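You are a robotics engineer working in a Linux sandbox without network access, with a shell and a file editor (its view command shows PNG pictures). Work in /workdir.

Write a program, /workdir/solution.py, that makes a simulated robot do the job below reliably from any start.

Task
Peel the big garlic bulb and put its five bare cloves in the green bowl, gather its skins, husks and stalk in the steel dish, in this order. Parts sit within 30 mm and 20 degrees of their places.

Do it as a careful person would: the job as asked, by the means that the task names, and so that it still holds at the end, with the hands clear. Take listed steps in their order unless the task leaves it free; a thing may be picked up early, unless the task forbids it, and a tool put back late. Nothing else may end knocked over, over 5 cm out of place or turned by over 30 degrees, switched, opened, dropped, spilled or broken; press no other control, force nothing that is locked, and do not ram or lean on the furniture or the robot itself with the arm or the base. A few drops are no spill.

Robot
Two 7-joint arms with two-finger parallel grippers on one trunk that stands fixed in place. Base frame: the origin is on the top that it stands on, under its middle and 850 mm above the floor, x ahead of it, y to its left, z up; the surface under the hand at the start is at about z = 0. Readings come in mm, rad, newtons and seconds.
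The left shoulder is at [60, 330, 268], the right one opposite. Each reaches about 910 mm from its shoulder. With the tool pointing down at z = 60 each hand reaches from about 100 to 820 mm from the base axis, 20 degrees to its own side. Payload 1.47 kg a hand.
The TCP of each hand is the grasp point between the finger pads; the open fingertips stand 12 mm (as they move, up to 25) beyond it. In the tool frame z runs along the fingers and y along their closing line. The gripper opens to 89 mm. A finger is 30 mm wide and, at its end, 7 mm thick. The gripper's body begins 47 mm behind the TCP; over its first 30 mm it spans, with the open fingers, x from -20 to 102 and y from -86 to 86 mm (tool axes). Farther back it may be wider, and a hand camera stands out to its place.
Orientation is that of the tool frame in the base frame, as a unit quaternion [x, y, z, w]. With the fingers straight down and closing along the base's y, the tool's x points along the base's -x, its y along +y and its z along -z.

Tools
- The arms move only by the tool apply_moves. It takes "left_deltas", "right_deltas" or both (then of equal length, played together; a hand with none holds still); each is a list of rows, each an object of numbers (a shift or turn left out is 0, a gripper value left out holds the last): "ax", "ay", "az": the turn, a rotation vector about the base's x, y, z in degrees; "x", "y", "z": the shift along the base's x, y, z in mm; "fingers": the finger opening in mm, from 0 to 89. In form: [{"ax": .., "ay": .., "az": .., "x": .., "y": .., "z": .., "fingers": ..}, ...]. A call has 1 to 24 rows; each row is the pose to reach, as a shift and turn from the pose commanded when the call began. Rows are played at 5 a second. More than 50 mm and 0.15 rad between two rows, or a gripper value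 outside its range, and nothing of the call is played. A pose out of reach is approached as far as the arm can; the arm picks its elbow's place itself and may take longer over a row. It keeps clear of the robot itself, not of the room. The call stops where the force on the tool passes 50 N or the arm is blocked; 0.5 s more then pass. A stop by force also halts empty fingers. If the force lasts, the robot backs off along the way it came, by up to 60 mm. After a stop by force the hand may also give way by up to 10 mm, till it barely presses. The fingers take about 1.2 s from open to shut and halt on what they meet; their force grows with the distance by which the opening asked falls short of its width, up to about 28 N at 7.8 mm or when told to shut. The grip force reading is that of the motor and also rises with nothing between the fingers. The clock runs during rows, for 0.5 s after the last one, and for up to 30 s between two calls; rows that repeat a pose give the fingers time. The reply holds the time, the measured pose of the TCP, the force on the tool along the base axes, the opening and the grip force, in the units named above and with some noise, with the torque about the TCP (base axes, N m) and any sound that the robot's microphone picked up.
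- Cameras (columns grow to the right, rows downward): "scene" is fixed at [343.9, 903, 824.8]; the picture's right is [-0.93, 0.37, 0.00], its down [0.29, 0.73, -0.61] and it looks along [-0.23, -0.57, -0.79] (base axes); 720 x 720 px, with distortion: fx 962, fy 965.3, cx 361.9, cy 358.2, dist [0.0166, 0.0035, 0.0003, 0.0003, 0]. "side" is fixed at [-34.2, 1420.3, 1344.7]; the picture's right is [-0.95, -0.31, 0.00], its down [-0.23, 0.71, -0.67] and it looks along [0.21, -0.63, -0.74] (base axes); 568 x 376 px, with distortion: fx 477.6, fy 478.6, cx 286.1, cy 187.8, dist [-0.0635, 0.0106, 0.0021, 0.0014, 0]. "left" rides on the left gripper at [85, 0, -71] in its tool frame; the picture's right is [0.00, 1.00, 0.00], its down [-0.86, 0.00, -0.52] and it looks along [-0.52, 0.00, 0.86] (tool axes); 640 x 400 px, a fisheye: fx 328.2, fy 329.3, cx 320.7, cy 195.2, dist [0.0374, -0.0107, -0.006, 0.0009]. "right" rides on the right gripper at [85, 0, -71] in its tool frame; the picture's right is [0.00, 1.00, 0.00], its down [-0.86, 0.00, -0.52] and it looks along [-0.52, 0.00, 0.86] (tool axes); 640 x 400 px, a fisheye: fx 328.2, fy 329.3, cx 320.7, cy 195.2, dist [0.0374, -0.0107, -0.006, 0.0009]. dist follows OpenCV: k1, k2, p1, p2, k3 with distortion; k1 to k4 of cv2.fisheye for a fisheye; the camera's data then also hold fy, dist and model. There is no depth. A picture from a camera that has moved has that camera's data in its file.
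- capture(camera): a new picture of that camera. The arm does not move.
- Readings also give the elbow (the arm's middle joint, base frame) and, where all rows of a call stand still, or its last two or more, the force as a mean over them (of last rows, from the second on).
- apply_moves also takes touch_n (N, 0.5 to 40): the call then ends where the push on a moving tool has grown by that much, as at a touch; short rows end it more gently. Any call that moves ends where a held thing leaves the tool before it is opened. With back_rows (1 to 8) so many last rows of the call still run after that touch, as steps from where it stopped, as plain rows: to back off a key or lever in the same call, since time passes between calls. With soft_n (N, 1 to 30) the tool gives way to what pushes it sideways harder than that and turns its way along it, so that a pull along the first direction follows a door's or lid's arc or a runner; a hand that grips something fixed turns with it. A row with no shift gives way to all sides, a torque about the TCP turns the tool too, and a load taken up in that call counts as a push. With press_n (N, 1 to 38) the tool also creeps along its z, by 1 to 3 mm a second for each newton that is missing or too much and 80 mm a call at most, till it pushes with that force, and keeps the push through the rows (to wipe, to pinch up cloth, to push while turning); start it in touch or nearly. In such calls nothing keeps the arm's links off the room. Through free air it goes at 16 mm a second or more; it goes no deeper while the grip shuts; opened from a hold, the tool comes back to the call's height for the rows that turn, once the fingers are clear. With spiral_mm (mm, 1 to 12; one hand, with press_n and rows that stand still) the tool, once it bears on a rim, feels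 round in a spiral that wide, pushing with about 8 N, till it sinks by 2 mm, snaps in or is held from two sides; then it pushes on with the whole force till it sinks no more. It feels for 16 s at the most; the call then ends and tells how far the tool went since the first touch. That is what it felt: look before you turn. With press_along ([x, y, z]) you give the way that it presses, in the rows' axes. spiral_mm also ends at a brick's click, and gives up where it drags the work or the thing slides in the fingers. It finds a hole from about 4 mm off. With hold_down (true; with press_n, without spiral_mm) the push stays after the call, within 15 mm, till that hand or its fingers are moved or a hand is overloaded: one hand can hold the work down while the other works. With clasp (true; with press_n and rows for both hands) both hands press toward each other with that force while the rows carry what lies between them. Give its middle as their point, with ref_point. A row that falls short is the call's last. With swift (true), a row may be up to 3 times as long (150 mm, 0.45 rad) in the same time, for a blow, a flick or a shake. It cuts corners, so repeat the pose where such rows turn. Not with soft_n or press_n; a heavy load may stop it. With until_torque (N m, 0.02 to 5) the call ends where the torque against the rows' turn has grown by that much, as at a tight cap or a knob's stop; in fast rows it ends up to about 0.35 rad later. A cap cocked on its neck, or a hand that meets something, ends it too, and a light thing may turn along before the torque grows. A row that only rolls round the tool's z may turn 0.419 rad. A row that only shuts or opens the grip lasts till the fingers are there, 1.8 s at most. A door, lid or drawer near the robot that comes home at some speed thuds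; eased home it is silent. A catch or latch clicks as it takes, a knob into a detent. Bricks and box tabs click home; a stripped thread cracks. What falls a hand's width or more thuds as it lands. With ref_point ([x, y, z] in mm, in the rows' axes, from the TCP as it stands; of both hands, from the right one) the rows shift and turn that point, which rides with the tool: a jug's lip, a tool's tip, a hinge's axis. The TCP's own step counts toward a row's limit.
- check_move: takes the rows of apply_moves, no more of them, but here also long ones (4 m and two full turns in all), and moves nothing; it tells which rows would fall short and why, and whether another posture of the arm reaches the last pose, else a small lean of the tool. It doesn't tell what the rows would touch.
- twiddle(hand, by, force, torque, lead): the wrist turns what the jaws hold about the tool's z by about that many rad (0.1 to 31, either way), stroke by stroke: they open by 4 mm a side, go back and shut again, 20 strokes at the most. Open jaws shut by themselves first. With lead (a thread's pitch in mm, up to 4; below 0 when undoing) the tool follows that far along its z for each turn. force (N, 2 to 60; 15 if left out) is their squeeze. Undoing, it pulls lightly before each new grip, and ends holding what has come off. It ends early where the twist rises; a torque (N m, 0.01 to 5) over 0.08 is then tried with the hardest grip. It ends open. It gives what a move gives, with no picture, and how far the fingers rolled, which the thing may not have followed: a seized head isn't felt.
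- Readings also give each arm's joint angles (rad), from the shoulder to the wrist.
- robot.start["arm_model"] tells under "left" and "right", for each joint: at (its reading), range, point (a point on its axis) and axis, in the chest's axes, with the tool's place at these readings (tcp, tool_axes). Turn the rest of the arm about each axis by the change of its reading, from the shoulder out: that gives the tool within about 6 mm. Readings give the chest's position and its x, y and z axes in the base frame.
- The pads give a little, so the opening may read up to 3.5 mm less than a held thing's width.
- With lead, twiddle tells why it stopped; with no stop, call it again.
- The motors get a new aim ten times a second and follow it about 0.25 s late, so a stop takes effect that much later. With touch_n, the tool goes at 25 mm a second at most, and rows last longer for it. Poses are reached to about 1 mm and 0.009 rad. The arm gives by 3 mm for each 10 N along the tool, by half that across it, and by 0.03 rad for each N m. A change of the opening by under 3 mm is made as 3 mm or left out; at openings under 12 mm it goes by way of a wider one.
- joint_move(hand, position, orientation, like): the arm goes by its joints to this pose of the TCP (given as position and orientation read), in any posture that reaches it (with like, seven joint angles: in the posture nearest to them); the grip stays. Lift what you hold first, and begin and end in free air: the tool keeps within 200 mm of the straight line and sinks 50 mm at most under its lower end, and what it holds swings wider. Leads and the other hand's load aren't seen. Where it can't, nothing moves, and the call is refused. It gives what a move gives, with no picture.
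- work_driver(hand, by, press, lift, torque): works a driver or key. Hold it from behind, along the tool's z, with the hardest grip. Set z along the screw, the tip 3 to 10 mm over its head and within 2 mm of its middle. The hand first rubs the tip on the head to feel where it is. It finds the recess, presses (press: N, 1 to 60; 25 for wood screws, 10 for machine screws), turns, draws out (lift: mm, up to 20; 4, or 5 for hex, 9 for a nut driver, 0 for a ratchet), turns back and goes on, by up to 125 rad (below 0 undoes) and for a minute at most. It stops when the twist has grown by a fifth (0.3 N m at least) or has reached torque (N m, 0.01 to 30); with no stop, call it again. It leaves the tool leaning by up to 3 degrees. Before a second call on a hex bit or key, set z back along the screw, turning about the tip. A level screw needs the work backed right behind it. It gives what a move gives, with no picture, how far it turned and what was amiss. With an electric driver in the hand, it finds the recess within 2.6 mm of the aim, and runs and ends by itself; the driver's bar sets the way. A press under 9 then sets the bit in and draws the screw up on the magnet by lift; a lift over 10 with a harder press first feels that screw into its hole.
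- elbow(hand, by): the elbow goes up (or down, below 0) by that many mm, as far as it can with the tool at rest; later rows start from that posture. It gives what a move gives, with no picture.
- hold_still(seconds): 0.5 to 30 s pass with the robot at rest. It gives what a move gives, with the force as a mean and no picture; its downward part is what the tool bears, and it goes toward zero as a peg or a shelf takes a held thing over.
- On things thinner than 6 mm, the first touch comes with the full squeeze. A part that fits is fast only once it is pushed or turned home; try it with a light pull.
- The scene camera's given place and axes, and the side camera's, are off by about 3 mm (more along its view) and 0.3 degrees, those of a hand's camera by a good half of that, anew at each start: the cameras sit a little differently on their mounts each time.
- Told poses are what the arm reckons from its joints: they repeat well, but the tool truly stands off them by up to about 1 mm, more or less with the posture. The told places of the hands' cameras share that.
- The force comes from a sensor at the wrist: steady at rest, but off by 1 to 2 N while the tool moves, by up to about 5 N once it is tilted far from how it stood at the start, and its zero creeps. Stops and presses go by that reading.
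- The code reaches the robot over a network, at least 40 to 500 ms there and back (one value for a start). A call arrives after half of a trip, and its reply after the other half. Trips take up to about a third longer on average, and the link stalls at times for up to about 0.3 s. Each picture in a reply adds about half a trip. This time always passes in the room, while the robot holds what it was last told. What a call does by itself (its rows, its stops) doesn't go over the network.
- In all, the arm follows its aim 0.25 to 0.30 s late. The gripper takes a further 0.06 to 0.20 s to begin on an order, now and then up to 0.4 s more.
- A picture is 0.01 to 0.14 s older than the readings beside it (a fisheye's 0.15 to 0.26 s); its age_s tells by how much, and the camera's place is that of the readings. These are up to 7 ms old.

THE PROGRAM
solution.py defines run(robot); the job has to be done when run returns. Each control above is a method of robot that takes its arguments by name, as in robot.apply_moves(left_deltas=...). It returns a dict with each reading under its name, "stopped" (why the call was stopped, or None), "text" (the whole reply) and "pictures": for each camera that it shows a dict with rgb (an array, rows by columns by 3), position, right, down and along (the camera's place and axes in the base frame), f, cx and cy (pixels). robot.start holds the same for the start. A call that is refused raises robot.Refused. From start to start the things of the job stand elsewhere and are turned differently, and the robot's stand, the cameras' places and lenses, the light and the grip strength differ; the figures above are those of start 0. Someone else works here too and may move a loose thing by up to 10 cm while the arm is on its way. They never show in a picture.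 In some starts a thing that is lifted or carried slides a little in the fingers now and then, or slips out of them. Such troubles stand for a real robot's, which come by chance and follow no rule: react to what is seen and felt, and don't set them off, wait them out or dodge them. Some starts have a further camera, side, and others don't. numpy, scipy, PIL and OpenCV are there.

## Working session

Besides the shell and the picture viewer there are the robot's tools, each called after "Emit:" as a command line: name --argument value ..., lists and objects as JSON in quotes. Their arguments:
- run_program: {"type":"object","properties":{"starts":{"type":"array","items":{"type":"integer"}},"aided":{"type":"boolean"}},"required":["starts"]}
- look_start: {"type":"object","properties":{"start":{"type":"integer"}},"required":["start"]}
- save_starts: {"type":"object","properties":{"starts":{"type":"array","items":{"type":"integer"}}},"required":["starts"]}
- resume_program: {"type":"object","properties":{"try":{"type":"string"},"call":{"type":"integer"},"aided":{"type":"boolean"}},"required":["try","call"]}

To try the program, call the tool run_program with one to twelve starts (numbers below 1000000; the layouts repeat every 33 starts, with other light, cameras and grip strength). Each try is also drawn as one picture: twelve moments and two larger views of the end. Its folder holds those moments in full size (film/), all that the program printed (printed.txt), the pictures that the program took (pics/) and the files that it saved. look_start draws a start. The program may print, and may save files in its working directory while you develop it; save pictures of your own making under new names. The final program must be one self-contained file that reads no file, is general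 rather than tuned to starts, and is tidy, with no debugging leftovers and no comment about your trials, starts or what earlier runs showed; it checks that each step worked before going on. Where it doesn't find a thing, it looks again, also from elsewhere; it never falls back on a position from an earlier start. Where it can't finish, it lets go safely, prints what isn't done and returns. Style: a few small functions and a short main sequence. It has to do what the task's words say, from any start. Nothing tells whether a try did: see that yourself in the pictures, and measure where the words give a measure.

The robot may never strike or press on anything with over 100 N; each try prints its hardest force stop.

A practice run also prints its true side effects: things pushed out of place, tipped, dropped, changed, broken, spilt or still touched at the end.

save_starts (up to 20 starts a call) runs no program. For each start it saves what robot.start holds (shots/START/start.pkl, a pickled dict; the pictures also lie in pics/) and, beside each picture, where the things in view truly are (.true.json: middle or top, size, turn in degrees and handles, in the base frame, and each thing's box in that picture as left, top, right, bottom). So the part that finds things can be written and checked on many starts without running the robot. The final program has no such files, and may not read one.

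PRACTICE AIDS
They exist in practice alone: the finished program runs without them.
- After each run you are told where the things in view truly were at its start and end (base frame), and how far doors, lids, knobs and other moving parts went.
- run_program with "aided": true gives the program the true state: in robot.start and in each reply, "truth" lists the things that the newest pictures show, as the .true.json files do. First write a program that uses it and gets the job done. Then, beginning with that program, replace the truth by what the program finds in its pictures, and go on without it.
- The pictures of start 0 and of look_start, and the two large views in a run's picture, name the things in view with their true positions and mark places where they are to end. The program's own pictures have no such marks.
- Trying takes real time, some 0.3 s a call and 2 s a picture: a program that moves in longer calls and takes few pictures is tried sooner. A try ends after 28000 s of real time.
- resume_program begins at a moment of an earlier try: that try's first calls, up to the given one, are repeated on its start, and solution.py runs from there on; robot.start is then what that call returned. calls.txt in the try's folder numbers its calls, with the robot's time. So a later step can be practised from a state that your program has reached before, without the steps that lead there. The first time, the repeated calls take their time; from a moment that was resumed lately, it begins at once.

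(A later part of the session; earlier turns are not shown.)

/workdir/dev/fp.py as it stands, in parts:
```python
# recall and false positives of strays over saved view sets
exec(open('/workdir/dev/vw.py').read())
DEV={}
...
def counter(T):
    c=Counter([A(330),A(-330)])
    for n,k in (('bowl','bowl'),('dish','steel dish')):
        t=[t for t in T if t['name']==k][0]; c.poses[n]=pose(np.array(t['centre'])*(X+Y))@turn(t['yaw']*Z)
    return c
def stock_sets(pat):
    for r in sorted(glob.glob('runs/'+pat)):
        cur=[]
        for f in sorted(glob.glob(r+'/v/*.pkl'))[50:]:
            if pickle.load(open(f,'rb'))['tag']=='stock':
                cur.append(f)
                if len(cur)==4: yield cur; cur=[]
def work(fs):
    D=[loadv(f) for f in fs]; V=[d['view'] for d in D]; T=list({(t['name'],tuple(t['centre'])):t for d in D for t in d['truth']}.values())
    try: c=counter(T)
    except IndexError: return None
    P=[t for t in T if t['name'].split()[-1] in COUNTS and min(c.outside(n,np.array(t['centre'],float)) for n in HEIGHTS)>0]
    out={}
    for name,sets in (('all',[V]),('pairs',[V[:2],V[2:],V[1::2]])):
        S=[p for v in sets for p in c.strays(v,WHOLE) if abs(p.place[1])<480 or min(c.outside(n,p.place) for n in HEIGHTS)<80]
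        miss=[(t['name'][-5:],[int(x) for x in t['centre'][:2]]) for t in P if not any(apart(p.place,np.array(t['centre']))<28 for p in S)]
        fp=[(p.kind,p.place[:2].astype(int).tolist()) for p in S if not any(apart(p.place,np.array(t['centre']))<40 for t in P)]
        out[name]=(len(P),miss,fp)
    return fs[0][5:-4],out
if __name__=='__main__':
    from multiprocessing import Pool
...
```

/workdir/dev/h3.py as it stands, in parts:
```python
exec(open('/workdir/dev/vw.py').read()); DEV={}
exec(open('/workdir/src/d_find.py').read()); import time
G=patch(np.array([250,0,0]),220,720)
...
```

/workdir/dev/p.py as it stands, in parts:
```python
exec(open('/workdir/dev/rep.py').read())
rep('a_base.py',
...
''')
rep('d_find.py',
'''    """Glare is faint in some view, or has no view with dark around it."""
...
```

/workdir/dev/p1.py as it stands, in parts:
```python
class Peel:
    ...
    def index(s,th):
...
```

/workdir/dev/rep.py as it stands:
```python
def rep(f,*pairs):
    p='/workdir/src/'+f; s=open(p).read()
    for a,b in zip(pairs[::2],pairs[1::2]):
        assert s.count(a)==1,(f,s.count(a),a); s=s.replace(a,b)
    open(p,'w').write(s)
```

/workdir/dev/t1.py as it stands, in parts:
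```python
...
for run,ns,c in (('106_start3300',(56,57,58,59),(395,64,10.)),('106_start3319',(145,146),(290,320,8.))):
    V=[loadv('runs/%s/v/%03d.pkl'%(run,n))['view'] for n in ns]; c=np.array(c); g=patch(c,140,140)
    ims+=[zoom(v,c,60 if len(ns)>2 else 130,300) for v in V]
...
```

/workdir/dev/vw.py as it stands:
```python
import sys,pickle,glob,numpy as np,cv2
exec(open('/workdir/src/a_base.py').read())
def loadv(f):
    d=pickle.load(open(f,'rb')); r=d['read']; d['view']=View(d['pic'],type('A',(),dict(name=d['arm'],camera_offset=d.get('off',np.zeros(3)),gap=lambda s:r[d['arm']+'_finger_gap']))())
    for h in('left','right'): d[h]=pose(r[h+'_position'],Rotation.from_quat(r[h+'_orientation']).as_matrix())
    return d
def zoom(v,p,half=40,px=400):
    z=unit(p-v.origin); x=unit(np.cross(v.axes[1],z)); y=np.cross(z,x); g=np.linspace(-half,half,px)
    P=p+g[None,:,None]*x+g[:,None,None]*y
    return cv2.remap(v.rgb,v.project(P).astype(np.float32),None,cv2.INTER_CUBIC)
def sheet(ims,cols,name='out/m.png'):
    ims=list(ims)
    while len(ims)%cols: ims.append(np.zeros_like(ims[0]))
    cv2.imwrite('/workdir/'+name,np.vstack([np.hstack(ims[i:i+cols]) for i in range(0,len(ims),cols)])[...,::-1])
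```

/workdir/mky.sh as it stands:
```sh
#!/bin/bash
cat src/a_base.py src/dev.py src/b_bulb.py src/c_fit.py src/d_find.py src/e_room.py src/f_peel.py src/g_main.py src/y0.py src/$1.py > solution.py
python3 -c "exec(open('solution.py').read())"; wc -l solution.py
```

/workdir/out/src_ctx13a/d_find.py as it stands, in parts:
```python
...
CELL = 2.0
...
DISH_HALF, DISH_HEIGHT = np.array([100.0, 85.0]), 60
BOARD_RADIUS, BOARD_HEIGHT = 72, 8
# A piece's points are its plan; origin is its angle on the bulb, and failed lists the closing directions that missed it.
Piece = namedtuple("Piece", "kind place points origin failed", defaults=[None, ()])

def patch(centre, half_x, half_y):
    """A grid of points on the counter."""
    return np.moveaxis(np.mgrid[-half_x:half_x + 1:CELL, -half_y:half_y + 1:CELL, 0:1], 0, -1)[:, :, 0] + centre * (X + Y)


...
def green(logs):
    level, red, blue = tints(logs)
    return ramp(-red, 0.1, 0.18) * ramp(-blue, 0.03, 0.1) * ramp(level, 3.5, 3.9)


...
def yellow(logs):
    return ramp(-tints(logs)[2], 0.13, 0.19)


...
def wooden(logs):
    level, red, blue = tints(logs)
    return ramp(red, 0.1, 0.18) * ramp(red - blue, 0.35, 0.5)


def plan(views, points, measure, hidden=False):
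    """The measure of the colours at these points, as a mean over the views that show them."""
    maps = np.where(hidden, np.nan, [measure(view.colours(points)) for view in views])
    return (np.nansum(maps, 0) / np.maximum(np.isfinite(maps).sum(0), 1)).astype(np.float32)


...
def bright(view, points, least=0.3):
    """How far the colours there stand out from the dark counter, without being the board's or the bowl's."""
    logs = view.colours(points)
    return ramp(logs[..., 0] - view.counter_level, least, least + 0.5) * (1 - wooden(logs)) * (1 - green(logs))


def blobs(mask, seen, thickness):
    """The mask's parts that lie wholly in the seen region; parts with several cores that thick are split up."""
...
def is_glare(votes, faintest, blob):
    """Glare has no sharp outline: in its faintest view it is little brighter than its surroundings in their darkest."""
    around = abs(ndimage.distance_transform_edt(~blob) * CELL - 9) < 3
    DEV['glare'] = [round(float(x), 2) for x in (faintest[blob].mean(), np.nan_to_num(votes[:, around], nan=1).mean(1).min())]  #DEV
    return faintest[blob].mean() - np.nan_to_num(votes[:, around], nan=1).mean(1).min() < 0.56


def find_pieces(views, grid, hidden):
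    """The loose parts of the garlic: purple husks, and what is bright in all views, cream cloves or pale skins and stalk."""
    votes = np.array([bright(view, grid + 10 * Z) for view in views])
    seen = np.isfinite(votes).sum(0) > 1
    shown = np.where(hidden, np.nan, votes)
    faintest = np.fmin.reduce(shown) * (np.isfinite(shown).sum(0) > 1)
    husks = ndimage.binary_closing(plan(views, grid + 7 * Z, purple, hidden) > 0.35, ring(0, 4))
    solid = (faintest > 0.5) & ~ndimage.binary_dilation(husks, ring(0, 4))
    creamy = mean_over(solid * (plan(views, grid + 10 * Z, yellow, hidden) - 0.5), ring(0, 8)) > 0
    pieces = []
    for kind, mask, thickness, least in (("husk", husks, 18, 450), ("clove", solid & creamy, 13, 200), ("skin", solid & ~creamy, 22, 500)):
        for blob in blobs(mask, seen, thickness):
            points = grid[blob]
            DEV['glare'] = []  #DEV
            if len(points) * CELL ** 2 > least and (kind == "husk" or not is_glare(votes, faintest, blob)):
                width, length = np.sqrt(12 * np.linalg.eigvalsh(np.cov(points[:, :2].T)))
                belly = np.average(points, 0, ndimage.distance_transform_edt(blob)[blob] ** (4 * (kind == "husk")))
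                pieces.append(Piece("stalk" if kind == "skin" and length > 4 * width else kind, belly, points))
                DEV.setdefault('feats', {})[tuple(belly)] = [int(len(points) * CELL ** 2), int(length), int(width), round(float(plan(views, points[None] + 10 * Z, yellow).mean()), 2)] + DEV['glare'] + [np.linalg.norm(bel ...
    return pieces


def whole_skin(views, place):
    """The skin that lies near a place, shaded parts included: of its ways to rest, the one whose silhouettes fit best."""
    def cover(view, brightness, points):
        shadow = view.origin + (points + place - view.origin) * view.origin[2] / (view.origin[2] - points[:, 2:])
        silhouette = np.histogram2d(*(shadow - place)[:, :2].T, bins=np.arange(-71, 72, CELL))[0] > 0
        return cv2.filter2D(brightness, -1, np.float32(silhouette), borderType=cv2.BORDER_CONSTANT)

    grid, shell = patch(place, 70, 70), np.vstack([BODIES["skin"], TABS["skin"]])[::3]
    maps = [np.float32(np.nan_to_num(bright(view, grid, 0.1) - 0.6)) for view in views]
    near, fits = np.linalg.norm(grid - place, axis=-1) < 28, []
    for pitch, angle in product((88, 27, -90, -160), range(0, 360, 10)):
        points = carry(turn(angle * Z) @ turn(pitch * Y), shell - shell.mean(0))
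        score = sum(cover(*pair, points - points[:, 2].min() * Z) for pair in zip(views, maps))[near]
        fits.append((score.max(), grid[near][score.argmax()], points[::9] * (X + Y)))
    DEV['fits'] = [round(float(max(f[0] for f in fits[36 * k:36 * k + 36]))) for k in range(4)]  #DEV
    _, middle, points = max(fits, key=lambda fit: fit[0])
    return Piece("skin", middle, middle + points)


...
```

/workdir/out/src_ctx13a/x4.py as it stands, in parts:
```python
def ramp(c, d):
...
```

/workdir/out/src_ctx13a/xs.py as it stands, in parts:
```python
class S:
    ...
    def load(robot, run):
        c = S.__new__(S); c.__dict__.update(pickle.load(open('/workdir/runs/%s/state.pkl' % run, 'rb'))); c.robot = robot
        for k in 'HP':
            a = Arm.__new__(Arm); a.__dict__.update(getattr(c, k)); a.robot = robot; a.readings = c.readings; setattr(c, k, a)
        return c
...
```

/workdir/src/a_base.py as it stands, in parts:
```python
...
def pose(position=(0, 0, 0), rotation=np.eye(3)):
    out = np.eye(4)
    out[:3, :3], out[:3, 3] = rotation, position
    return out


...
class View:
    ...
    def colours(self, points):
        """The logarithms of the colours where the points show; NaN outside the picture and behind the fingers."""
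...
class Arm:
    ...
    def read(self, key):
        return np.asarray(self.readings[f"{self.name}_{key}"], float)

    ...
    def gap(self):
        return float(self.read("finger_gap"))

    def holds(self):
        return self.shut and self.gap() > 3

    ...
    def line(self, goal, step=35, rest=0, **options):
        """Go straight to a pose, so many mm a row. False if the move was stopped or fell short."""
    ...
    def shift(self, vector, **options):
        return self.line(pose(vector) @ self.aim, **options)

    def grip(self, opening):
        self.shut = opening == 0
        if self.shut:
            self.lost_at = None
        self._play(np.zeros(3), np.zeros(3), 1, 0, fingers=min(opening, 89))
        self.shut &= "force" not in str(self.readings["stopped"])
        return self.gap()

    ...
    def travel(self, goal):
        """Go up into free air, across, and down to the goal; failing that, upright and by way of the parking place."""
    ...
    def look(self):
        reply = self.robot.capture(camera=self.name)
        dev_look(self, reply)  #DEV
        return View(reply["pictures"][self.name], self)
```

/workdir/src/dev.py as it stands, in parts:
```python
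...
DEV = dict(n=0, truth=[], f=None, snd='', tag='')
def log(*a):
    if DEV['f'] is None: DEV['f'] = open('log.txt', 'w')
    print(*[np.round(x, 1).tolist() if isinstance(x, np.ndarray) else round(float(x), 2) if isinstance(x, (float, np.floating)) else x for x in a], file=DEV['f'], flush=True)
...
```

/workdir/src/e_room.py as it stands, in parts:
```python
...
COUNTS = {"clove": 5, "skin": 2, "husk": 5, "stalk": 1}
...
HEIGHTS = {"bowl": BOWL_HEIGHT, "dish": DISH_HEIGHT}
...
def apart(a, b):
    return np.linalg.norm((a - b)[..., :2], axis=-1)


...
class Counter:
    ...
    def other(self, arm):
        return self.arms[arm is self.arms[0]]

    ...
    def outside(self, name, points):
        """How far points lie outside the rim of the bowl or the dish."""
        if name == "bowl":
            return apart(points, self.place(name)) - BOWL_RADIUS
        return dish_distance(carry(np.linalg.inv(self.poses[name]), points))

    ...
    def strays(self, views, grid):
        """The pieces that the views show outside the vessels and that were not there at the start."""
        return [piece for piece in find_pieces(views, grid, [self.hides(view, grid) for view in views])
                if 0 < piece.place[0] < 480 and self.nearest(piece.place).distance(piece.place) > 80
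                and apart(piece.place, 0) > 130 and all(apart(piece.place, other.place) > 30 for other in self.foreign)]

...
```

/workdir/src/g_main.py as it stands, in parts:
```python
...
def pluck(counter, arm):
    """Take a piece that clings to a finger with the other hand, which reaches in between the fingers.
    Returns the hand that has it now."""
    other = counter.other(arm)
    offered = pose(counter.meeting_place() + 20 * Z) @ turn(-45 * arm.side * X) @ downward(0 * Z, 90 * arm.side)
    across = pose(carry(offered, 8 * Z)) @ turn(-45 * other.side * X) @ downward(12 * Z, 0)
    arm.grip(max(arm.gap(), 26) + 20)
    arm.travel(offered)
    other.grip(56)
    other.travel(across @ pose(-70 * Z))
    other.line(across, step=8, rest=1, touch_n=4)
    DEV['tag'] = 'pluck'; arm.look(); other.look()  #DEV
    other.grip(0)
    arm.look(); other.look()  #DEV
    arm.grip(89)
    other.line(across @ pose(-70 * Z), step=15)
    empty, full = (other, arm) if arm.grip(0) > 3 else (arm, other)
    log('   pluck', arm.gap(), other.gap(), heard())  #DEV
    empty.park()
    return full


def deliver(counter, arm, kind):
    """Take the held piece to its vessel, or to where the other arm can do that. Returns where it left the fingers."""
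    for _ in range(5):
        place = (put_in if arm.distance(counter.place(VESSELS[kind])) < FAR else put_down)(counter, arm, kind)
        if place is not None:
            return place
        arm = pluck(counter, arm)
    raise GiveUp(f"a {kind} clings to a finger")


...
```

View /workdir/out/m.png

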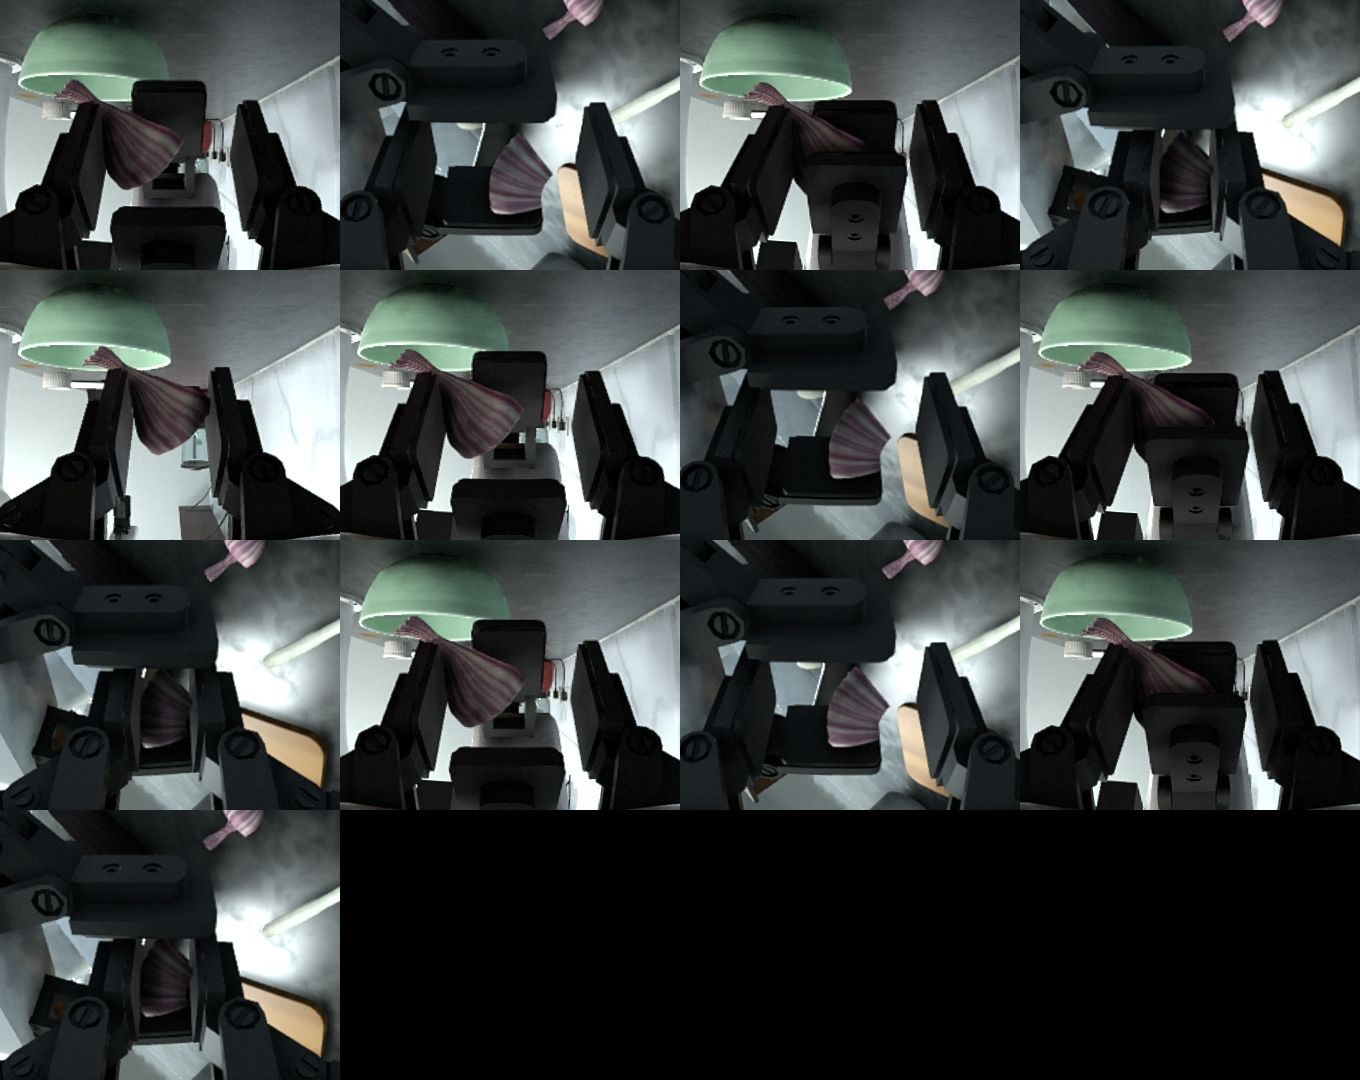

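```bash
cd /workdir; python3 - <<'E'
exec(open('/workdir/dev/rep.py').read())
rep('g_main.py','''    arm.look(); other.look()  #DEV
    arm.grip(89)
    other.line(across @ pose(-70 * Z), step=15)
    empty, full''','''    arm.look(); other.look()  #DEV
    for _ in range(6): arm.shift(-4 * offered[:3, 2], step=4, rest=1); log(arm.read('contact_force') @ offered[:3, :3], other.gap())  #DEV
    arm.line(offered @ pose(-70 * Z), step=4)
    other.travel(across @ pose(-70 * Z))
    empty, full''')
E
./mky.sh y17
```

```text
1443 solution.py
```

Emit:
resume_program --try "116_start6615" --call 597 --aided true

```text
start 6615: the program ran to its end; ended at 1097 s after 39 calls; force stops 0; side effects: none; picture: runs/119_start6615/film.png
truly, at the start (base frame, mm): bowl middle [274.0, -206.0, 34.0], turned -96.0 degrees; big garlic clove middle [171.0, 0.0, 26.0], turned -73.0 degrees; steel dish middle [234.0, 200.0, 30.0], turned -108.0 degrees; purple garlic husk middle [180.0, -29.0, 38.0], turned -73.0 degrees; purple garlic husk middle [184.0, -11.0, 38.0], turned -73.0 degrees; purple garlic husk middle [171.0, 1.0, 38.0], turned -73.0 degrees; purple garlic husk middle [151.0, -8.0, 38.0], turned -73.0 degrees; purple garlic husk middle [158.0, -33.0, 38.0], turned -73.0 degrees; big garlic skin middle [173.0, -31.0, 32.0], turned -73.0 degrees; big garlic skin middle [164.0, -1.0, 32.0], turned -73.0 degrees; big garlic stalk middle [169.0, -16.0, 52.0], turned -73.0 degrees; little garlic board middle [169.0, -16.0, 4.0], turned -73.0 degrees
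truly, at the end (base frame, mm): bowl middle [274.0, -206.0, 34.0], turned -96.0 degrees; big garlic clove middle [284.0, -207.0, 10.0], turned -67.0 degrees; big garlic clove middle [266.0, -181.0, 14.0], turned 139.0 degrees; big garlic clove middle [257.0, -217.0, 15.0], turned -26.0 degrees; big garlic clove middle [285.0, -235.0, 18.0], turned -74.0 degrees; big garlic clove middle [289.0, -178.0, 9.0], turned 175.0 degrees; steel dish middle [234.0, 200.0, 30.0], turned -108.0 degrees; purple garlic husk middle [400.0, 171.0, 11.0], turned -103.0 degrees; purple garlic husk middle [399.0, 240.0, 10.0], turned -107.0 degrees; purple garlic husk middle [321.0, 3.0, 5.0], turned 110.0 degrees; purple garlic husk middle [350.0, 50.0, 13.0], turned 55.0 degrees; purple garlic husk middle [399.0, 102.0, 13.0], turned 104.0 degrees; big garlic skin middle [208.0, 166.0, 19.0], turned 30.0 degrees; big garlic skin middle [247.0, 230.0, 19.0], turned 83.0 degrees; big garlic stalk middle [313.0, -16.0, 7.0], turned -130.0 degrees; little garlic board middle [169.0, -16.0, 4.0], turned -73.0 degrees
```

```bash
cd /workdir; cat runs/119_start6615/log.txt
```

```text
[-0.6, -1.1, 2.5] 19.9
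[-0.3, -0.3, 5.9] 19.9
[-0.4, 0.6, 9.8] 19.9
[0.1, 1.9, 9.9] 20.7
[-0.4, 3.1, 14.2] 20.7
  SHORT left 1061.8 6.9 [350.0, 17.0, 149.0] [0.6, -0.2, 0.0, 2.6, 1.4, 0.6, 1.0]
[-0.9, 3.0, 17.9] 20.7
  STOP left 1064.8 stopped in row 12 (right hand): the held thing left the tool; the commanded pose is now th
   pluck 0.0 0.0 
right False
joint_move refused right [234.0, 200.0, 200.0] [0.0, 0.0, -1.0] [350.0, -63.6, 200.0] it found no way there; nothing moved
  SHORT right 1081.0 8.15 [234.0, 200.0, 200.0] [0.9, 0.3, 0.4, 1.7, -0.1, 1.1, -0.9]
   put False 17.48 [214.4, 159.2, 104.7] 1092.8
[349.0, -14.6, 199.1]
```

```bash
cd /workdir; python3 - <<'E'
exec(open('/workdir/dev/rep.py').read())
rep('g_main.py','''    arm.look(); other.look()  #DEV
    for _ in range(6): arm.shift(-4 * offered[:3, 2], step=4, rest=1); log(arm.read('contact_force') @ offered[:3, :3], other.gap())  #DEV
    arm.line(offered @ pose(-70 * Z), step=4)
    other.travel(across @ pose(-70 * Z))
''','''    for back in (35, 50, 70):
        arm.line(offered @ pose(-back * Z), step=4)
    other.travel(across @ pose(-70 * Z))
''','''    for _ in range(5):
        place = (put_in''','''    for _ in range(5):
        if not arm.holds():
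            return arm.lost_at
        place = (put_in''')
E
cat > dev/c2.py <<'E'
exec(open('/workdir/dev/fp.py').read().split("if __name__")[0])
run=sys.argv[1]; ns=[int(n) for n in sys.argv[2].split(',')]; p=np.array(eval(sys.argv[3]),float)
D=[loadv('runs/%s/v/%03d.pkl'%(run,n)) for n in ns]; V=[d['view'] for d in D]
grid=patch(p,60,60)
votes=np.array([bright(v,grid+10*Z) for v in V])
ims=[]
for k in range(len(V)):
    lg=V[k].colours(grid+10*Z); print(V[k].counter_level.round(2), np.nanmax(lg[25:36,25:36,0]).round(2), np.nanpercentile(lg[27:34,27:34,0],10).round(2), np.nanmedian(lg[...,0]).round(2))
    ims.append(votes[k])
ims+= [np.fmin.reduce(votes[:k]) for k in range(2,len(V)+1)]+[plan(V,grid+10*Z,yellow)]
for k in range(2,len(V)+1):
    f=np.fmin.reduce(votes[:k]); print(k,(f[20:41,20:41]>0.5).sum()*4,[(q.kind,q.place.round()) for q in find_pieces(V[:k],grid,[False*grid[...,0]>0]*k)],DEV.get('glare'))
sheet([cv2.cvtColor(cv2.resize(np.uint8(np.nan_to_num(i)*255),(244,244),interpolation=0),cv2.COLOR_GRAY2RGB) for i in ims],4)
E
python3 dev/c2.py 116_start6609 72,73,74,75 "[384,107,0]"
```

```text
3.57 4.5 3.96 3.36
3.4 4.42 3.98 3.11
3.69 4.42 4.05 3.18
3.53 4.4 3.78 3.36
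2 136 [('husk', array([409., 152.,   0.]))] []
3 72 [('husk', array([409., 153.,   0.]))] []
4 56 [('husk', array([410., 153.,   0.]))] []
```

View /workdir/out/m.png

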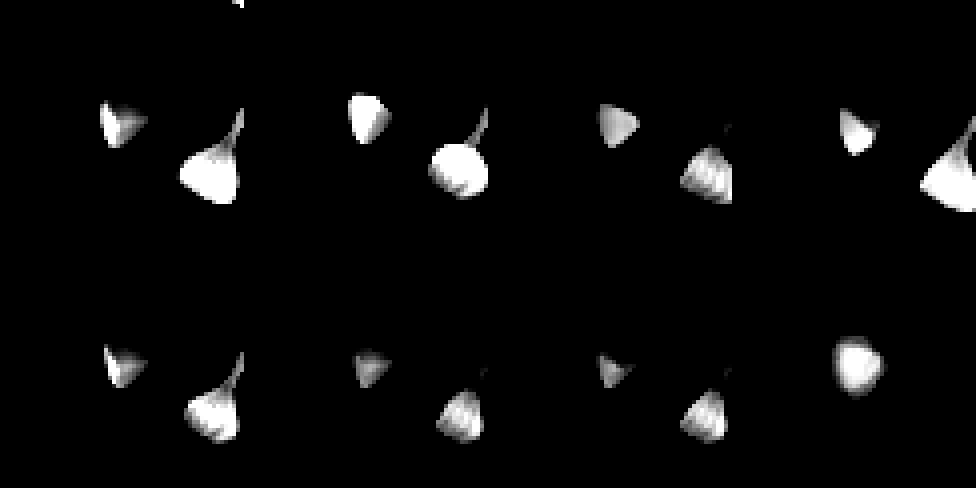

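```bash
cd /workdir; cat > dev/cl.py <<'E'
# recall on close looks: cl.py '<glob>' boost1,boost2
exec(open('/workdir/dev/fp.py').read().split("if __name__")[0])
import re
def sets(pat):
    for r in sorted(glob.glob('runs/'+pat)):
        try: L=open(r+'/log.txt').read()
        except FileNotFoundError: continue
        last=0; n=0
        for m in re.finditer(r'look (\d+) (\w+) \[([-\d.]+), ([-\d.]+)\]',L):
            N=int(m[1]); fs=[]
            for k in range(N,max(last,N-4),-1):
                f=r+'/v/%03d.pkl'%k
                if pickle.load(open(f,'rb'))['tag']!='piece': break
                fs.insert(0,f)
            last=N; n+=1
            if len(fs)>1 and n<30: yield fs,np.array([float(m[3]),float(m[4]),0])
BOOST=[float(x) for x in sys.argv[2].split(',')]
def work(a):
    global bright
    fs,p=a; D=[loadv(f) for f in fs]; V=[d['view'] for d in D]
    T=list({(t['name'],tuple(t['centre'])):t for d in D for t in d['truth']}.values())
    r=fs[0].split('/v/')[0]; TV=[]
    for f in sorted(glob.glob(r+'/v/*.pkl'),reverse=True):
        TV+=pickle.load(open(f,'rb'))['truth']
        if {'bowl','steel dish'}<={t['name'] for t in TV}: break
    try: c=counter(TV)
    except IndexError: return None
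    G=[t for t in T if 'garlic' in t['name'] and 'board' not in t['name']]
    P=[t for t in G if t['name'].split()[-1] in COUNTS and min(c.outside(n,np.array(t['centre'],float)) for n in HEIGHTS)>0 and t['centre'][2]<40 and apart(np.array(t['centre']),p)<60]
    out={}
    for b in BOOST:
        def bright(view, points, least=0.3):
            logs = view.colours(points)
            return ramp(logs[..., 0] - view.counter_level + b * yellow(logs), least, least + 0.5) * (1 - wooden(logs)) * (1 - green(logs))
        S=c.strays(V[:2],patch(p,140,140))
        miss=[(t['name'][-5:],[int(x) for x in t['centre'][:2]]) for t in P if not any(apart(q.place,np.array(t['centre']))<22 and t['name'].endswith(q.kind) for q in S)]
        fp=[(q.kind,q.place[:2].astype(int).tolist()) for q in S if not any(apart(q.place,np.array(t['centre']))<(40 if q.kind=='stalk' else 25) and t['name'].endswith(q.kind) for t in G) and abs(q.place[1])<505]
        cl=[(len(q.points)*4,min(apart(q.place,np.array(t['centre'])) for t in G)) for q in S if q.kind=='clove' and any(apart(q.place,np.array(t['centre']))<20 and t['name'].endswith('clove') for t in P)]
        out[b]=(len(P),miss,fp,cl)
    return fs[0][5:-4],out
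if __name__=='__main__':
    from multiprocessing import Pool
    R=[r for r in Pool(3).map(work,list(sets(sys.argv[1]))) if r]
    for b in BOOST:
        cl=np.array([x for f,o in R for x in o[b][3]])
        print(b,len(R),'pieces',sum(o[b][0] for f,o in R),'missed',sum(len(o[b][1]) for f,o in R),'false',sum(len(o[b][2]) for f,o in R),'area',np.percentile(cl[:,0],[0,5,50,95,100]),'err',np.percentile(cl[:,1],[50,95,100]).round(1))
        seen=set()
        for f,o in R:
            key=(f.split('/')[0],str([(k,[round(x,-1) for x in p]) for k,p in o[b][1]+o[b][2]]))
            if (o[b][1] or o[b][2]) and key not in seen: seen.add(key); print('  ',f,'miss',o[b][1],'fp',o[b][2][:4])
E
nproc; time python3 dev/cl.py '11[0-6]*' 0,0.3,0.5
```

```text
2
0.0 315 pieces 341 missed 20 false 0 area [220.  276.6 366.  416.  580. ] err [3.8 6.4 7.3]
   110_start6601/v/069 miss [('stalk', [329, -46])] fp []
   111_start3326/v/068 miss [('clove', [406, -27])] fp []
   111_start3326/v/072 miss [('clove', [402, -90])] fp []
   111_start3326/v/076 miss [('clove', [359, -188])] fp []
   111_start6609/v/109 miss [('stalk', [349, 132])] fp []
   111_start6609/v/117 miss [('stalk', [396, 38])] fp []
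   111_start6609/v/121 miss [('stalk', [393, 26])] fp []
   112_start6611/v/096 miss [(' skin', [397, 515])] fp []
   116_start6609/v/072 miss [('clove', [386, 107])] fp []
   116_start6616/v/082 miss [('clove', [383, -112])] fp []
0.3 315 pieces 341 missed 8 false 0 area [220. 263. 396. 453. 668.] err [3.2 6.4 7.1]
   110_start6601/v/069 miss [('stalk', [329, -46])] fp []
   111_start3326/v/068 miss [('clove', [406, -27])] fp []
   111_start3326/v/072 miss [('clove', [402, -90])] fp []
   111_start3326/v/076 miss [('clove', [359, -188])] fp []
   111_start6609/v/109 miss [('stalk', [349, 132])] fp []
   111_start6609/v/117 miss [('stalk', [396, 38])] fp []
   111_start6609/v/121 miss [('stalk', [393, 26])] fp []
   112_start6611/v/096 miss [(' skin', [397, 515])] fp []
0.5 315 pieces 341 missed 8 false 0 area [288. 314. 410. 468. 692.] err [3.3 6.4 7. ]
   110_start6601/v/069 miss [('stalk', [329, -46])] fp []
   111_start3326/v/068 miss [('clove', [406, -27])] fp []
   111_start3326/v/072 miss [('clove', [402, -90])] fp []
   111_start3326/v/076 miss [('clove', [359, -188])] fp []
   111_start6609/v/109 miss [('stalk', [349, 132])] fp []
   111_start6609/v/117 miss [('stalk', [396, 38])] fp []
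   111_start6609/v/121 miss [('stalk', [393, 26])] fp []
   112_start6611/v/096 miss [(' skin', [397, 515])] fp []
real	0m55.004s
user	1m25.500s
sys	0m13.428s
```

```bash
cd /workdir; python3 - <<'E'
exec(open('/workdir/dev/vw.py').read())
ims=[]
for r,n,p in (('111_start3326',68,[406,-27]),('111_start3326',72,[402,-90]),('111_start6609',109,[349,132]),('111_start6609',117,[396,38]),('110_start6601',69,[329,-46]),('112_start6611',96,[397,515])):
    for k in (0,1):
        d=loadv('runs/%s/v/%03d.pkl'%(r,n+k)); im=zoom(d['view'],np.array(p+[8.]),70,300).copy(); cv2.putText(im,r[-4:]+' %d'%(n+k),(4,16),0,0.5,(255,255,0),1); ims.append(im)
sheet(ims,4)
E
```

```text
(no output)
```

View /workdir/out/m.png

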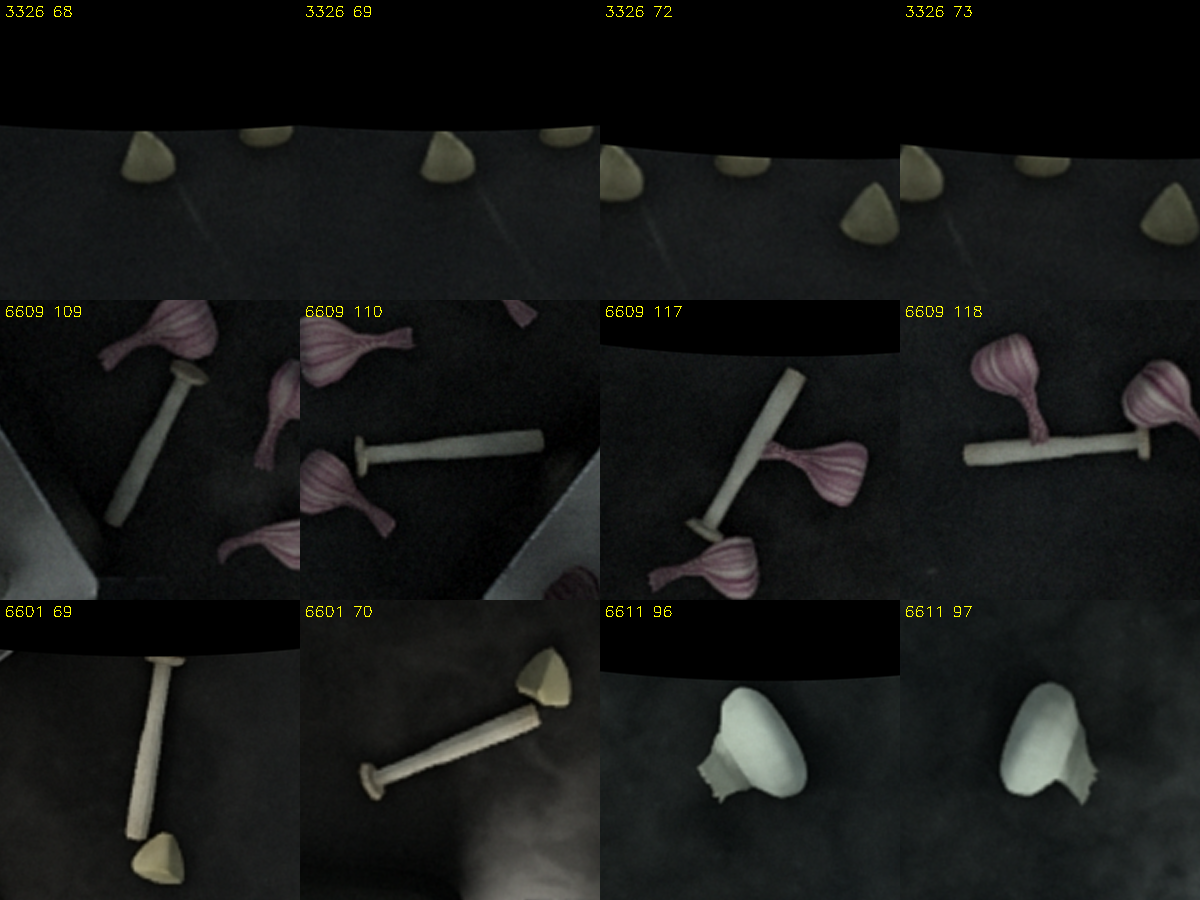

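```bash
cd /workdir; python3 - <<'E'
s=open('dev/cl.py').read()
s=s.replace("BOOST=[float(x) for x in sys.argv[2].split(',')]","BOOST=eval(sys.argv[2])")
s=s.replace("view.counter_level + b * yellow(logs)","(1-b[1])*view.counter_level - b[1]*min(view.counter_level,np.nanmedian(logs[...,0])) + b[0] * yellow(logs)")
open('dev/cl.py','w').write(s)
E
python3 dev/c2.py 111_start6609 109,110,111,112 "[349,132,0]"; time python3 dev/cl.py '1[01][0-9]*' '[(0.4,0),(0.4,0.5),(0.4,1)]' 2>&1 | grep -v Warn | cut -c1-170
```

```text
3.57 4.54 3.19 3.23
3.61 4.64 2.94 3.15
3.93 3.38 3.17 3.21
3.74 3.24 3.01 3.15
2 264 [('husk', array([394.,  89.,   0.])), ('husk', array([397., 156.,   0.]))] []
3 0 [('husk', array([398., 156.,   0.]))] []
4 0 [('husk', array([398., 153.,   0.]))] []
(0.4, 0) 453 pieces 501 missed 9 false 0 area [268.  311.6 408.  472.  684. ] err [3.2 6.2 7.1]
   106_start3319/v/105 miss [(' husk', [446, -82])] fp []
   110_start6601/v/069 miss [('stalk', [329, -46])] fp []
   111_start3326/v/068 miss [('clove', [406, -27])] fp []
   111_start3326/v/072 miss [('clove', [402, -90])] fp []
   111_start3326/v/076 miss [('clove', [359, -188])] fp []
   111_start6609/v/109 miss [('stalk', [349, 132])] fp []
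   111_start6609/v/117 miss [('stalk', [396, 38])] fp []
   111_start6609/v/121 miss [('stalk', [393, 26])] fp []
   112_start6611/v/096 miss [(' skin', [397, 515])] fp []
(0.4, 0.5) 453 pieces 501 missed 8 false 0 area [288.  326.4 412.  478.8 684. ] err [3.3 6.2 7.1]
   106_start3319/v/105 miss [(' husk', [446, -82])] fp []
   110_start6601/v/069 miss [('stalk', [329, -46])] fp []
   111_start3326/v/068 miss [('clove', [406, -27])] fp []
   111_start3326/v/072 miss [('clove', [402, -90])] fp []
   111_start3326/v/076 miss [('clove', [359, -188])] fp []
   111_start6609/v/117 miss [('stalk', [396, 38])] fp []
   111_start6609/v/121 miss [('stalk', [393, 26])] fp []
   112_start6611/v/096 miss [(' skin', [397, 515])] fp []
(0.4, 1) 453 pieces 501 missed 7 false 0 area [292. 340. 420. 488. 684.] err [3.2 6.2 7.1]
   106_start3319/v/105 miss [(' husk', [446, -82])] fp []
   110_start6601/v/069 miss [('stalk', [329, -46])] fp []
   111_start3326/v/068 miss [('clove', [406, -27])] fp []
   111_start3326/v/072 miss [('clove', [402, -90])] fp []
   111_start3326/v/076 miss [('clove', [359, -188])] fp []
   111_start6609/v/117 miss [('stalk', [396, 38])] fp []
   112_start6611/v/096 miss [(' skin', [397, 515])] fp []
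real	1m22.037s
user	2m22.597s
sys	0m10.829s
```

View /workdir/out/m.png

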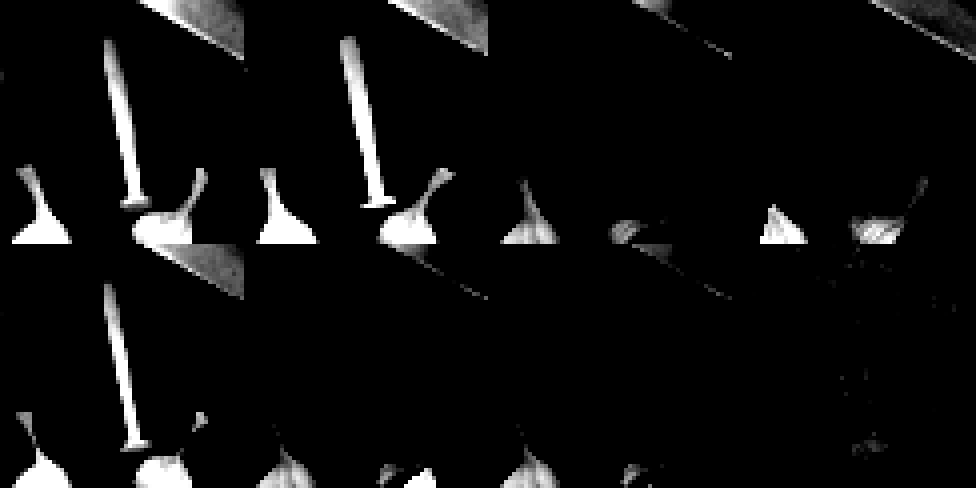

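```bash
cd /workdir; cat > dev/ws.py <<'E'
src=open('/workdir/dev/cl.py').read(); sys_argv=1
exec(src.split("BOOST=")[0])
VAR=eval(sys.argv[2])
def work(a):
    global bright
    fs,p=a; D=[loadv(f) for f in fs[:2]]; V=[d['view'] for d in D]
    T=[t for t in D[1]['truth'] if t['name']=='big garlic skin' and t['centre'][2]<40 and apart(np.array(t['centre']),p)<20]
    if not T: return None
    c=np.array(T[0]['centre'],float)*(X+Y); out=[]
    for b in VAR:
        def bright(view, points, least=0.3):
            logs = view.colours(points); least=b[2]
            return ramp(logs[..., 0] - (1-b[1])*view.counter_level - b[1]*min(view.counter_level,np.nanmedian(logs[...,0])) + b[0] * yellow(logs), least, least + 0.5) * (1 - wooden(logs)) * (1 - green(logs))
        s=whole_skin(V,c+np.array([5,-4,0])); out.append([apart((s.points.max(0)+s.points.min(0))/2,c),np.argmax(DEV['fits'])])
    return out
from multiprocessing import Pool
R=np.array([r for r in Pool(2).map(work,list(sets(sys.argv[1]))) if r])
for k,b in enumerate(VAR): print(b,len(R),np.percentile(R[:,k,0],[50,90,97,100]).round(1),np.bincount(R[:,k,1].astype(int)))
E
time python3 dev/ws.py '1[01][0-9]*' '[(0,0,0.1),(0.4,1,0.1),(0.4,1,0.2),(0.4,1,0.3)]'
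```

```text
(0, 0, 0.1) 67 [ 4.7  8.5  9.  11.3] [ 0  0 55 12]
(0.4, 1, 0.1) 67 [ 4.7  8.5  9.2 20.5] [ 1  0 54 12]
(0.4, 1, 0.2) 67 [ 4.7  8.5  9.2 20.5] [ 1  0 54 12]
(0.4, 1, 0.3) 67 [ 4.7  8.5  9.  11. ] [ 0  0 55 12]
real	6m26.694s
user	11m47.798s
sys	0m2.582s
```

```bash
cd /workdir; grep "^stock" runs/116_start6609/log.txt | sed -e 's/\.0//g' | head -3; python3 - <<'E'
exec(open('/workdir/dev/rep.py').read())
rep('d_find.py','''def bright(view, points, least=0.3):
    """How far the colours there stand out from the dark counter, without being the board's or the bowl's."""
    logs = view.colours(points)
    return ramp(logs[..., 0] - view.counter_level, least, least + 0.5) * (1 - wooden(logs)) * (1 - green(logs))
''','''def bright(view, grid):
    """How far the colours there stand out from the dark counter, without being the board's or the bowl's.
    Yellow counts extra, for a clove's shaded side."""
    logs = view.colours(grid)
    counter = np.fmin(np.median(view.logs[::4, ::4, 0]), np.ma.median(np.ma.masked_invalid(logs[..., 0])))
    return ramp(logs[..., 0] + 0.4 * yellow(logs) - counter, 0.3, 0.8) * (1 - wooden(logs)) * (1 - green(logs))
''','bright(view, grid, 0.1)','bright(view, grid)',
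'''("skin", solid & ~creamy, 22, 500)):''','''("skin", solid & ~creamy, 22, 500)):''')
rep('d_find.py','''    counter = np.fmin(np.median(view.logs[::4, ::4, 0]), np.ma.median(np.ma.masked_invalid(logs[..., 0])))
''','''    counter = min(view.counter_level, np.nanmedian(np.append(logs[..., 0], view.counter_level)))
''')
s=open('/workdir/src/d_find.py').read()
a=s.index('    pieces = []\n    for kind, mask'); b=s.index('    return pieces\n')
s=s[:a]+'''    pieces = []
    for sort, mask, thickness in (("husk", husks, 18), ("clove", solid & creamy, 13), ("skin", solid & ~creamy, 22)):
        for blob in blobs(mask, seen, thickness):
            points = grid[blob]
            width, length = np.sqrt(12 * np.linalg.eigvalsh(np.cov(points[:, :2].T)))
            kind = "stalk" if sort == "skin" and length > max(4 * width, 45) else sort
            DEV['glare'] = []  #DEV
            if len(points) * CELL ** 2 > LEAST_AREAS[kind] and (kind == "husk" or not is_glare(votes, faintest, blob)):
                belly = np.average(points, 0, ndimage.distance_transform_edt(blob)[blob] ** (4 * (kind == "husk")))
                pieces.append(Piece(kind, belly, points))
                DEV.setdefault('feats', {})[tuple(belly)] = [int(len(points) * CELL ** 2), int(length), int(width), round(float(plan(views, points[None] + 10 * Z, yellow).mean()), 2)] + DEV['glare'] + [np.linalg.norm(belly - points.mean(0))]  #DEV
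'''+s[b:]
s=s.replace('''BOARD_RADIUS, BOARD_HEIGHT = 72, 8
''','''BOARD_RADIUS, BOARD_HEIGHT = 72, 8
LEAST_AREAS = {"clove": 200, "skin": 500, "husk": 450, "stalk": 280}
''')
open('/workdir/src/d_find.py','w').write(s)
s=open('dev/cl.py').read()
a=s.index("        def bright"); b=s.index("        S=c.strays")
open('dev/cl.py','w').write(s[:a]+s[b:])
E
python3 dev/cl.py '1[01][0-9]*' '[0]' | cut -c1-170;  python3 - <<'E'
s=open('/workdir/dev/fp.py').read()
s=s.replace("if len(cur)==4: yield cur; cur=[]","if len(cur)==4:\n                    yield cur; cur=[]; n+=1\n                    if n>2: break").replace("        cur=[]\n","        cur=[]; n=0\n").replace("V[:2],V[2:],V[1::2]","V[:2],V[2:],V")
open('/workdir/dev/fp.py','w').write(s)
E
time python3 dev/fp.py '11[0-6]*' | cut -c1-200
```

```text
stock [('skin', [350, 30]), ('skin', [353, 26]), ('skin', [400, 480]), ('husk', [370, 410]), ('husk', [400, 340]), ('husk', [349, 18]), ('stalk', [400, -360]), ('skin', [336, -23]), ('husk', [406, -54]), ('husk', [293, -25]), ('husk', [409, 155]), ('clove', [382, 106])] {'clove': 4, 'skin': 0, 'husk': 0, 'stalk': 0}
stock [('skin', [350, 30]), ('skin', [353, 26]), ('skin', [400, 480]), ('husk', [370, 410]), ('husk', [400, 340]), ('husk', [349, 18]), ('stalk', [400, -360]), ('skin', [336, -23]), ('husk', [406, -54]), ('husk', [297, -19]), ('husk', [408, 154]), ('clove', [382, 107])] {'clove': 4, 'skin': 0, 'husk': 0, 'stalk': 0}
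stock [('skin', [350, 30]), ('skin', [353, 26]), ('skin', [400, 480]), ('husk', [370, 410]), ('husk', [400, 340]), ('husk', [349, 18]), ('stalk', [400, -360]), ('skin', [336, -23]), ('husk', [406, -54]), ('husk', [297, -18]), ('husk', [409, 155]), ('clove', [382, 107])] {'clove': 4, 'skin': 0, 'husk': 0, 'stalk': 0}
0 453 pieces 501 missed 7 false 0 area [292. 340. 420. 488. 684.] err [3.2 6.2 7.1]
   106_start3319/v/105 miss [(' husk', [446, -82])] fp []
   110_start6601/v/069 miss [('stalk', [329, -46])] fp []
   111_start3326/v/068 miss [('clove', [406, -27])] fp []
   111_start3326/v/072 miss [('clove', [402, -90])] fp []
   111_start3326/v/076 miss [('clove', [359, -188])] fp []
   111_start6609/v/117 miss [('stalk', [396, 38])] fp []
   112_start6611/v/096 miss [(' skin', [397, 515])] fp []
all 38 pieces 164 missed 22 false 4
   110_start3300/v/110 miss [(' skin', [403, 486])] fp [('skin', [167, 15])]
   110_start3300/v/146 miss [] fp [('skin', [167, 15])]
   110_start3308/v/094 miss [(' skin', [402, 464])] fp []
   110_start3319/v/088 miss [(' skin', [401, 482])] fp []
   110_start6601/v/083 miss [(' skin', [401, 483])] fp []
   111_start6603/v/097 miss [(' skin', [402, 485])] fp []
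   111_start6606/v/099 miss [(' skin', [401, 483])] fp []
   111_start6607/v/089 miss [(' skin', [402, 485])] fp []
   111_start6609/v/093 miss [(' skin', [402, 483]), ('stalk', [349, 132])] fp []
   111_start6609/v/137 miss [('stalk', [393, 26])] fp []
   111_start6609/v/141 miss [('stalk', [393, 26])] fp []
   111_start6610/v/088 miss [(' skin', [401, 485])] fp []
   112_start6611/v/090 miss [(' skin', [397, 515])] fp []
   112_start6611/v/136 miss [(' skin', [283, 589]), (' skin', [268, 594]), (' skin', [291, 603])] fp []
   112_start6623/v/089 miss [(' skin', [401, 482])] fp []
   116_start6609/v/092 miss [(' skin', [402, 484])] fp []
   116_start6612/v/085 miss [(' skin', [401, 485])] fp []
   116_start6613/v/103 miss [(' skin', [401, 484])] fp [('skin', [180, 397])]
   116_start6615/v/073 miss [(' skin', [402, 484])] fp [('skin', [155, 380])]
   116_start6626/v/089 miss [('stalk', [395, -199])] fp []
pairs 38 pieces 164 missed 18 false 10
   110_start3300/v/110 miss [(' skin', [403, 486])] fp [('skin', [167, 15])]
   110_start3300/v/146 miss [] fp [('skin', [167, 15])]
   110_start3308/v/084 miss [] fp [('stalk', [145, 165])]
   110_start3308/v/094 miss [(' skin', [402, 464])] fp []
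   110_start3308/v/134 miss [] fp [('stalk', [144, 159])]
   110_start3319/v/088 miss [(' skin', [401, 482])] fp []
   110_start3322/v/097 miss [] fp [('clove', [170, 190])]
   110_start3322/v/133 miss [] fp [('clove', [170, 193])]
   110_start6601/v/083 miss [(' skin', [401, 483])] fp []
   111_start6603/v/097 miss [(' skin', [402, 485])] fp []
   111_start6606/v/099 miss [(' skin', [401, 483])] fp []
   111_start6607/v/089 miss [(' skin', [402, 485])] fp []
   111_start6609/v/093 miss [(' skin', [402, 483])] fp []
   111_start6610/v/088 miss [(' skin', [401, 485])] fp []
   112_start6611/v/090 miss [(' skin', [397, 515])] fp []
   112_start6611/v/136 miss [(' skin', [283, 589]), (' skin', [268, 594]), (' skin', [291, 603])] fp []
   112_start6623/v/089 miss [(' skin', [401, 482])] fp []
   116_start6609/v/092 miss [(' skin', [402, 484])] fp []
   116_start6612/v/085 miss [(' skin', [401, 485])] fp []
   116_start6613/v/103 miss [(' skin', [401, 484])] fp [('skin', [180, 397])]
   116_start6615/v/073 miss [(' skin', [402, 484])] fp [('skin', [155, 380])]
   116_start6626/v/089 miss [] fp [('clove', [165, 189])]
   116_start6626/v/125 miss [] fp [('clove', [165, 191])]
real	2m43.262s
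user	4m22.363s
sys	0m40.062s
```

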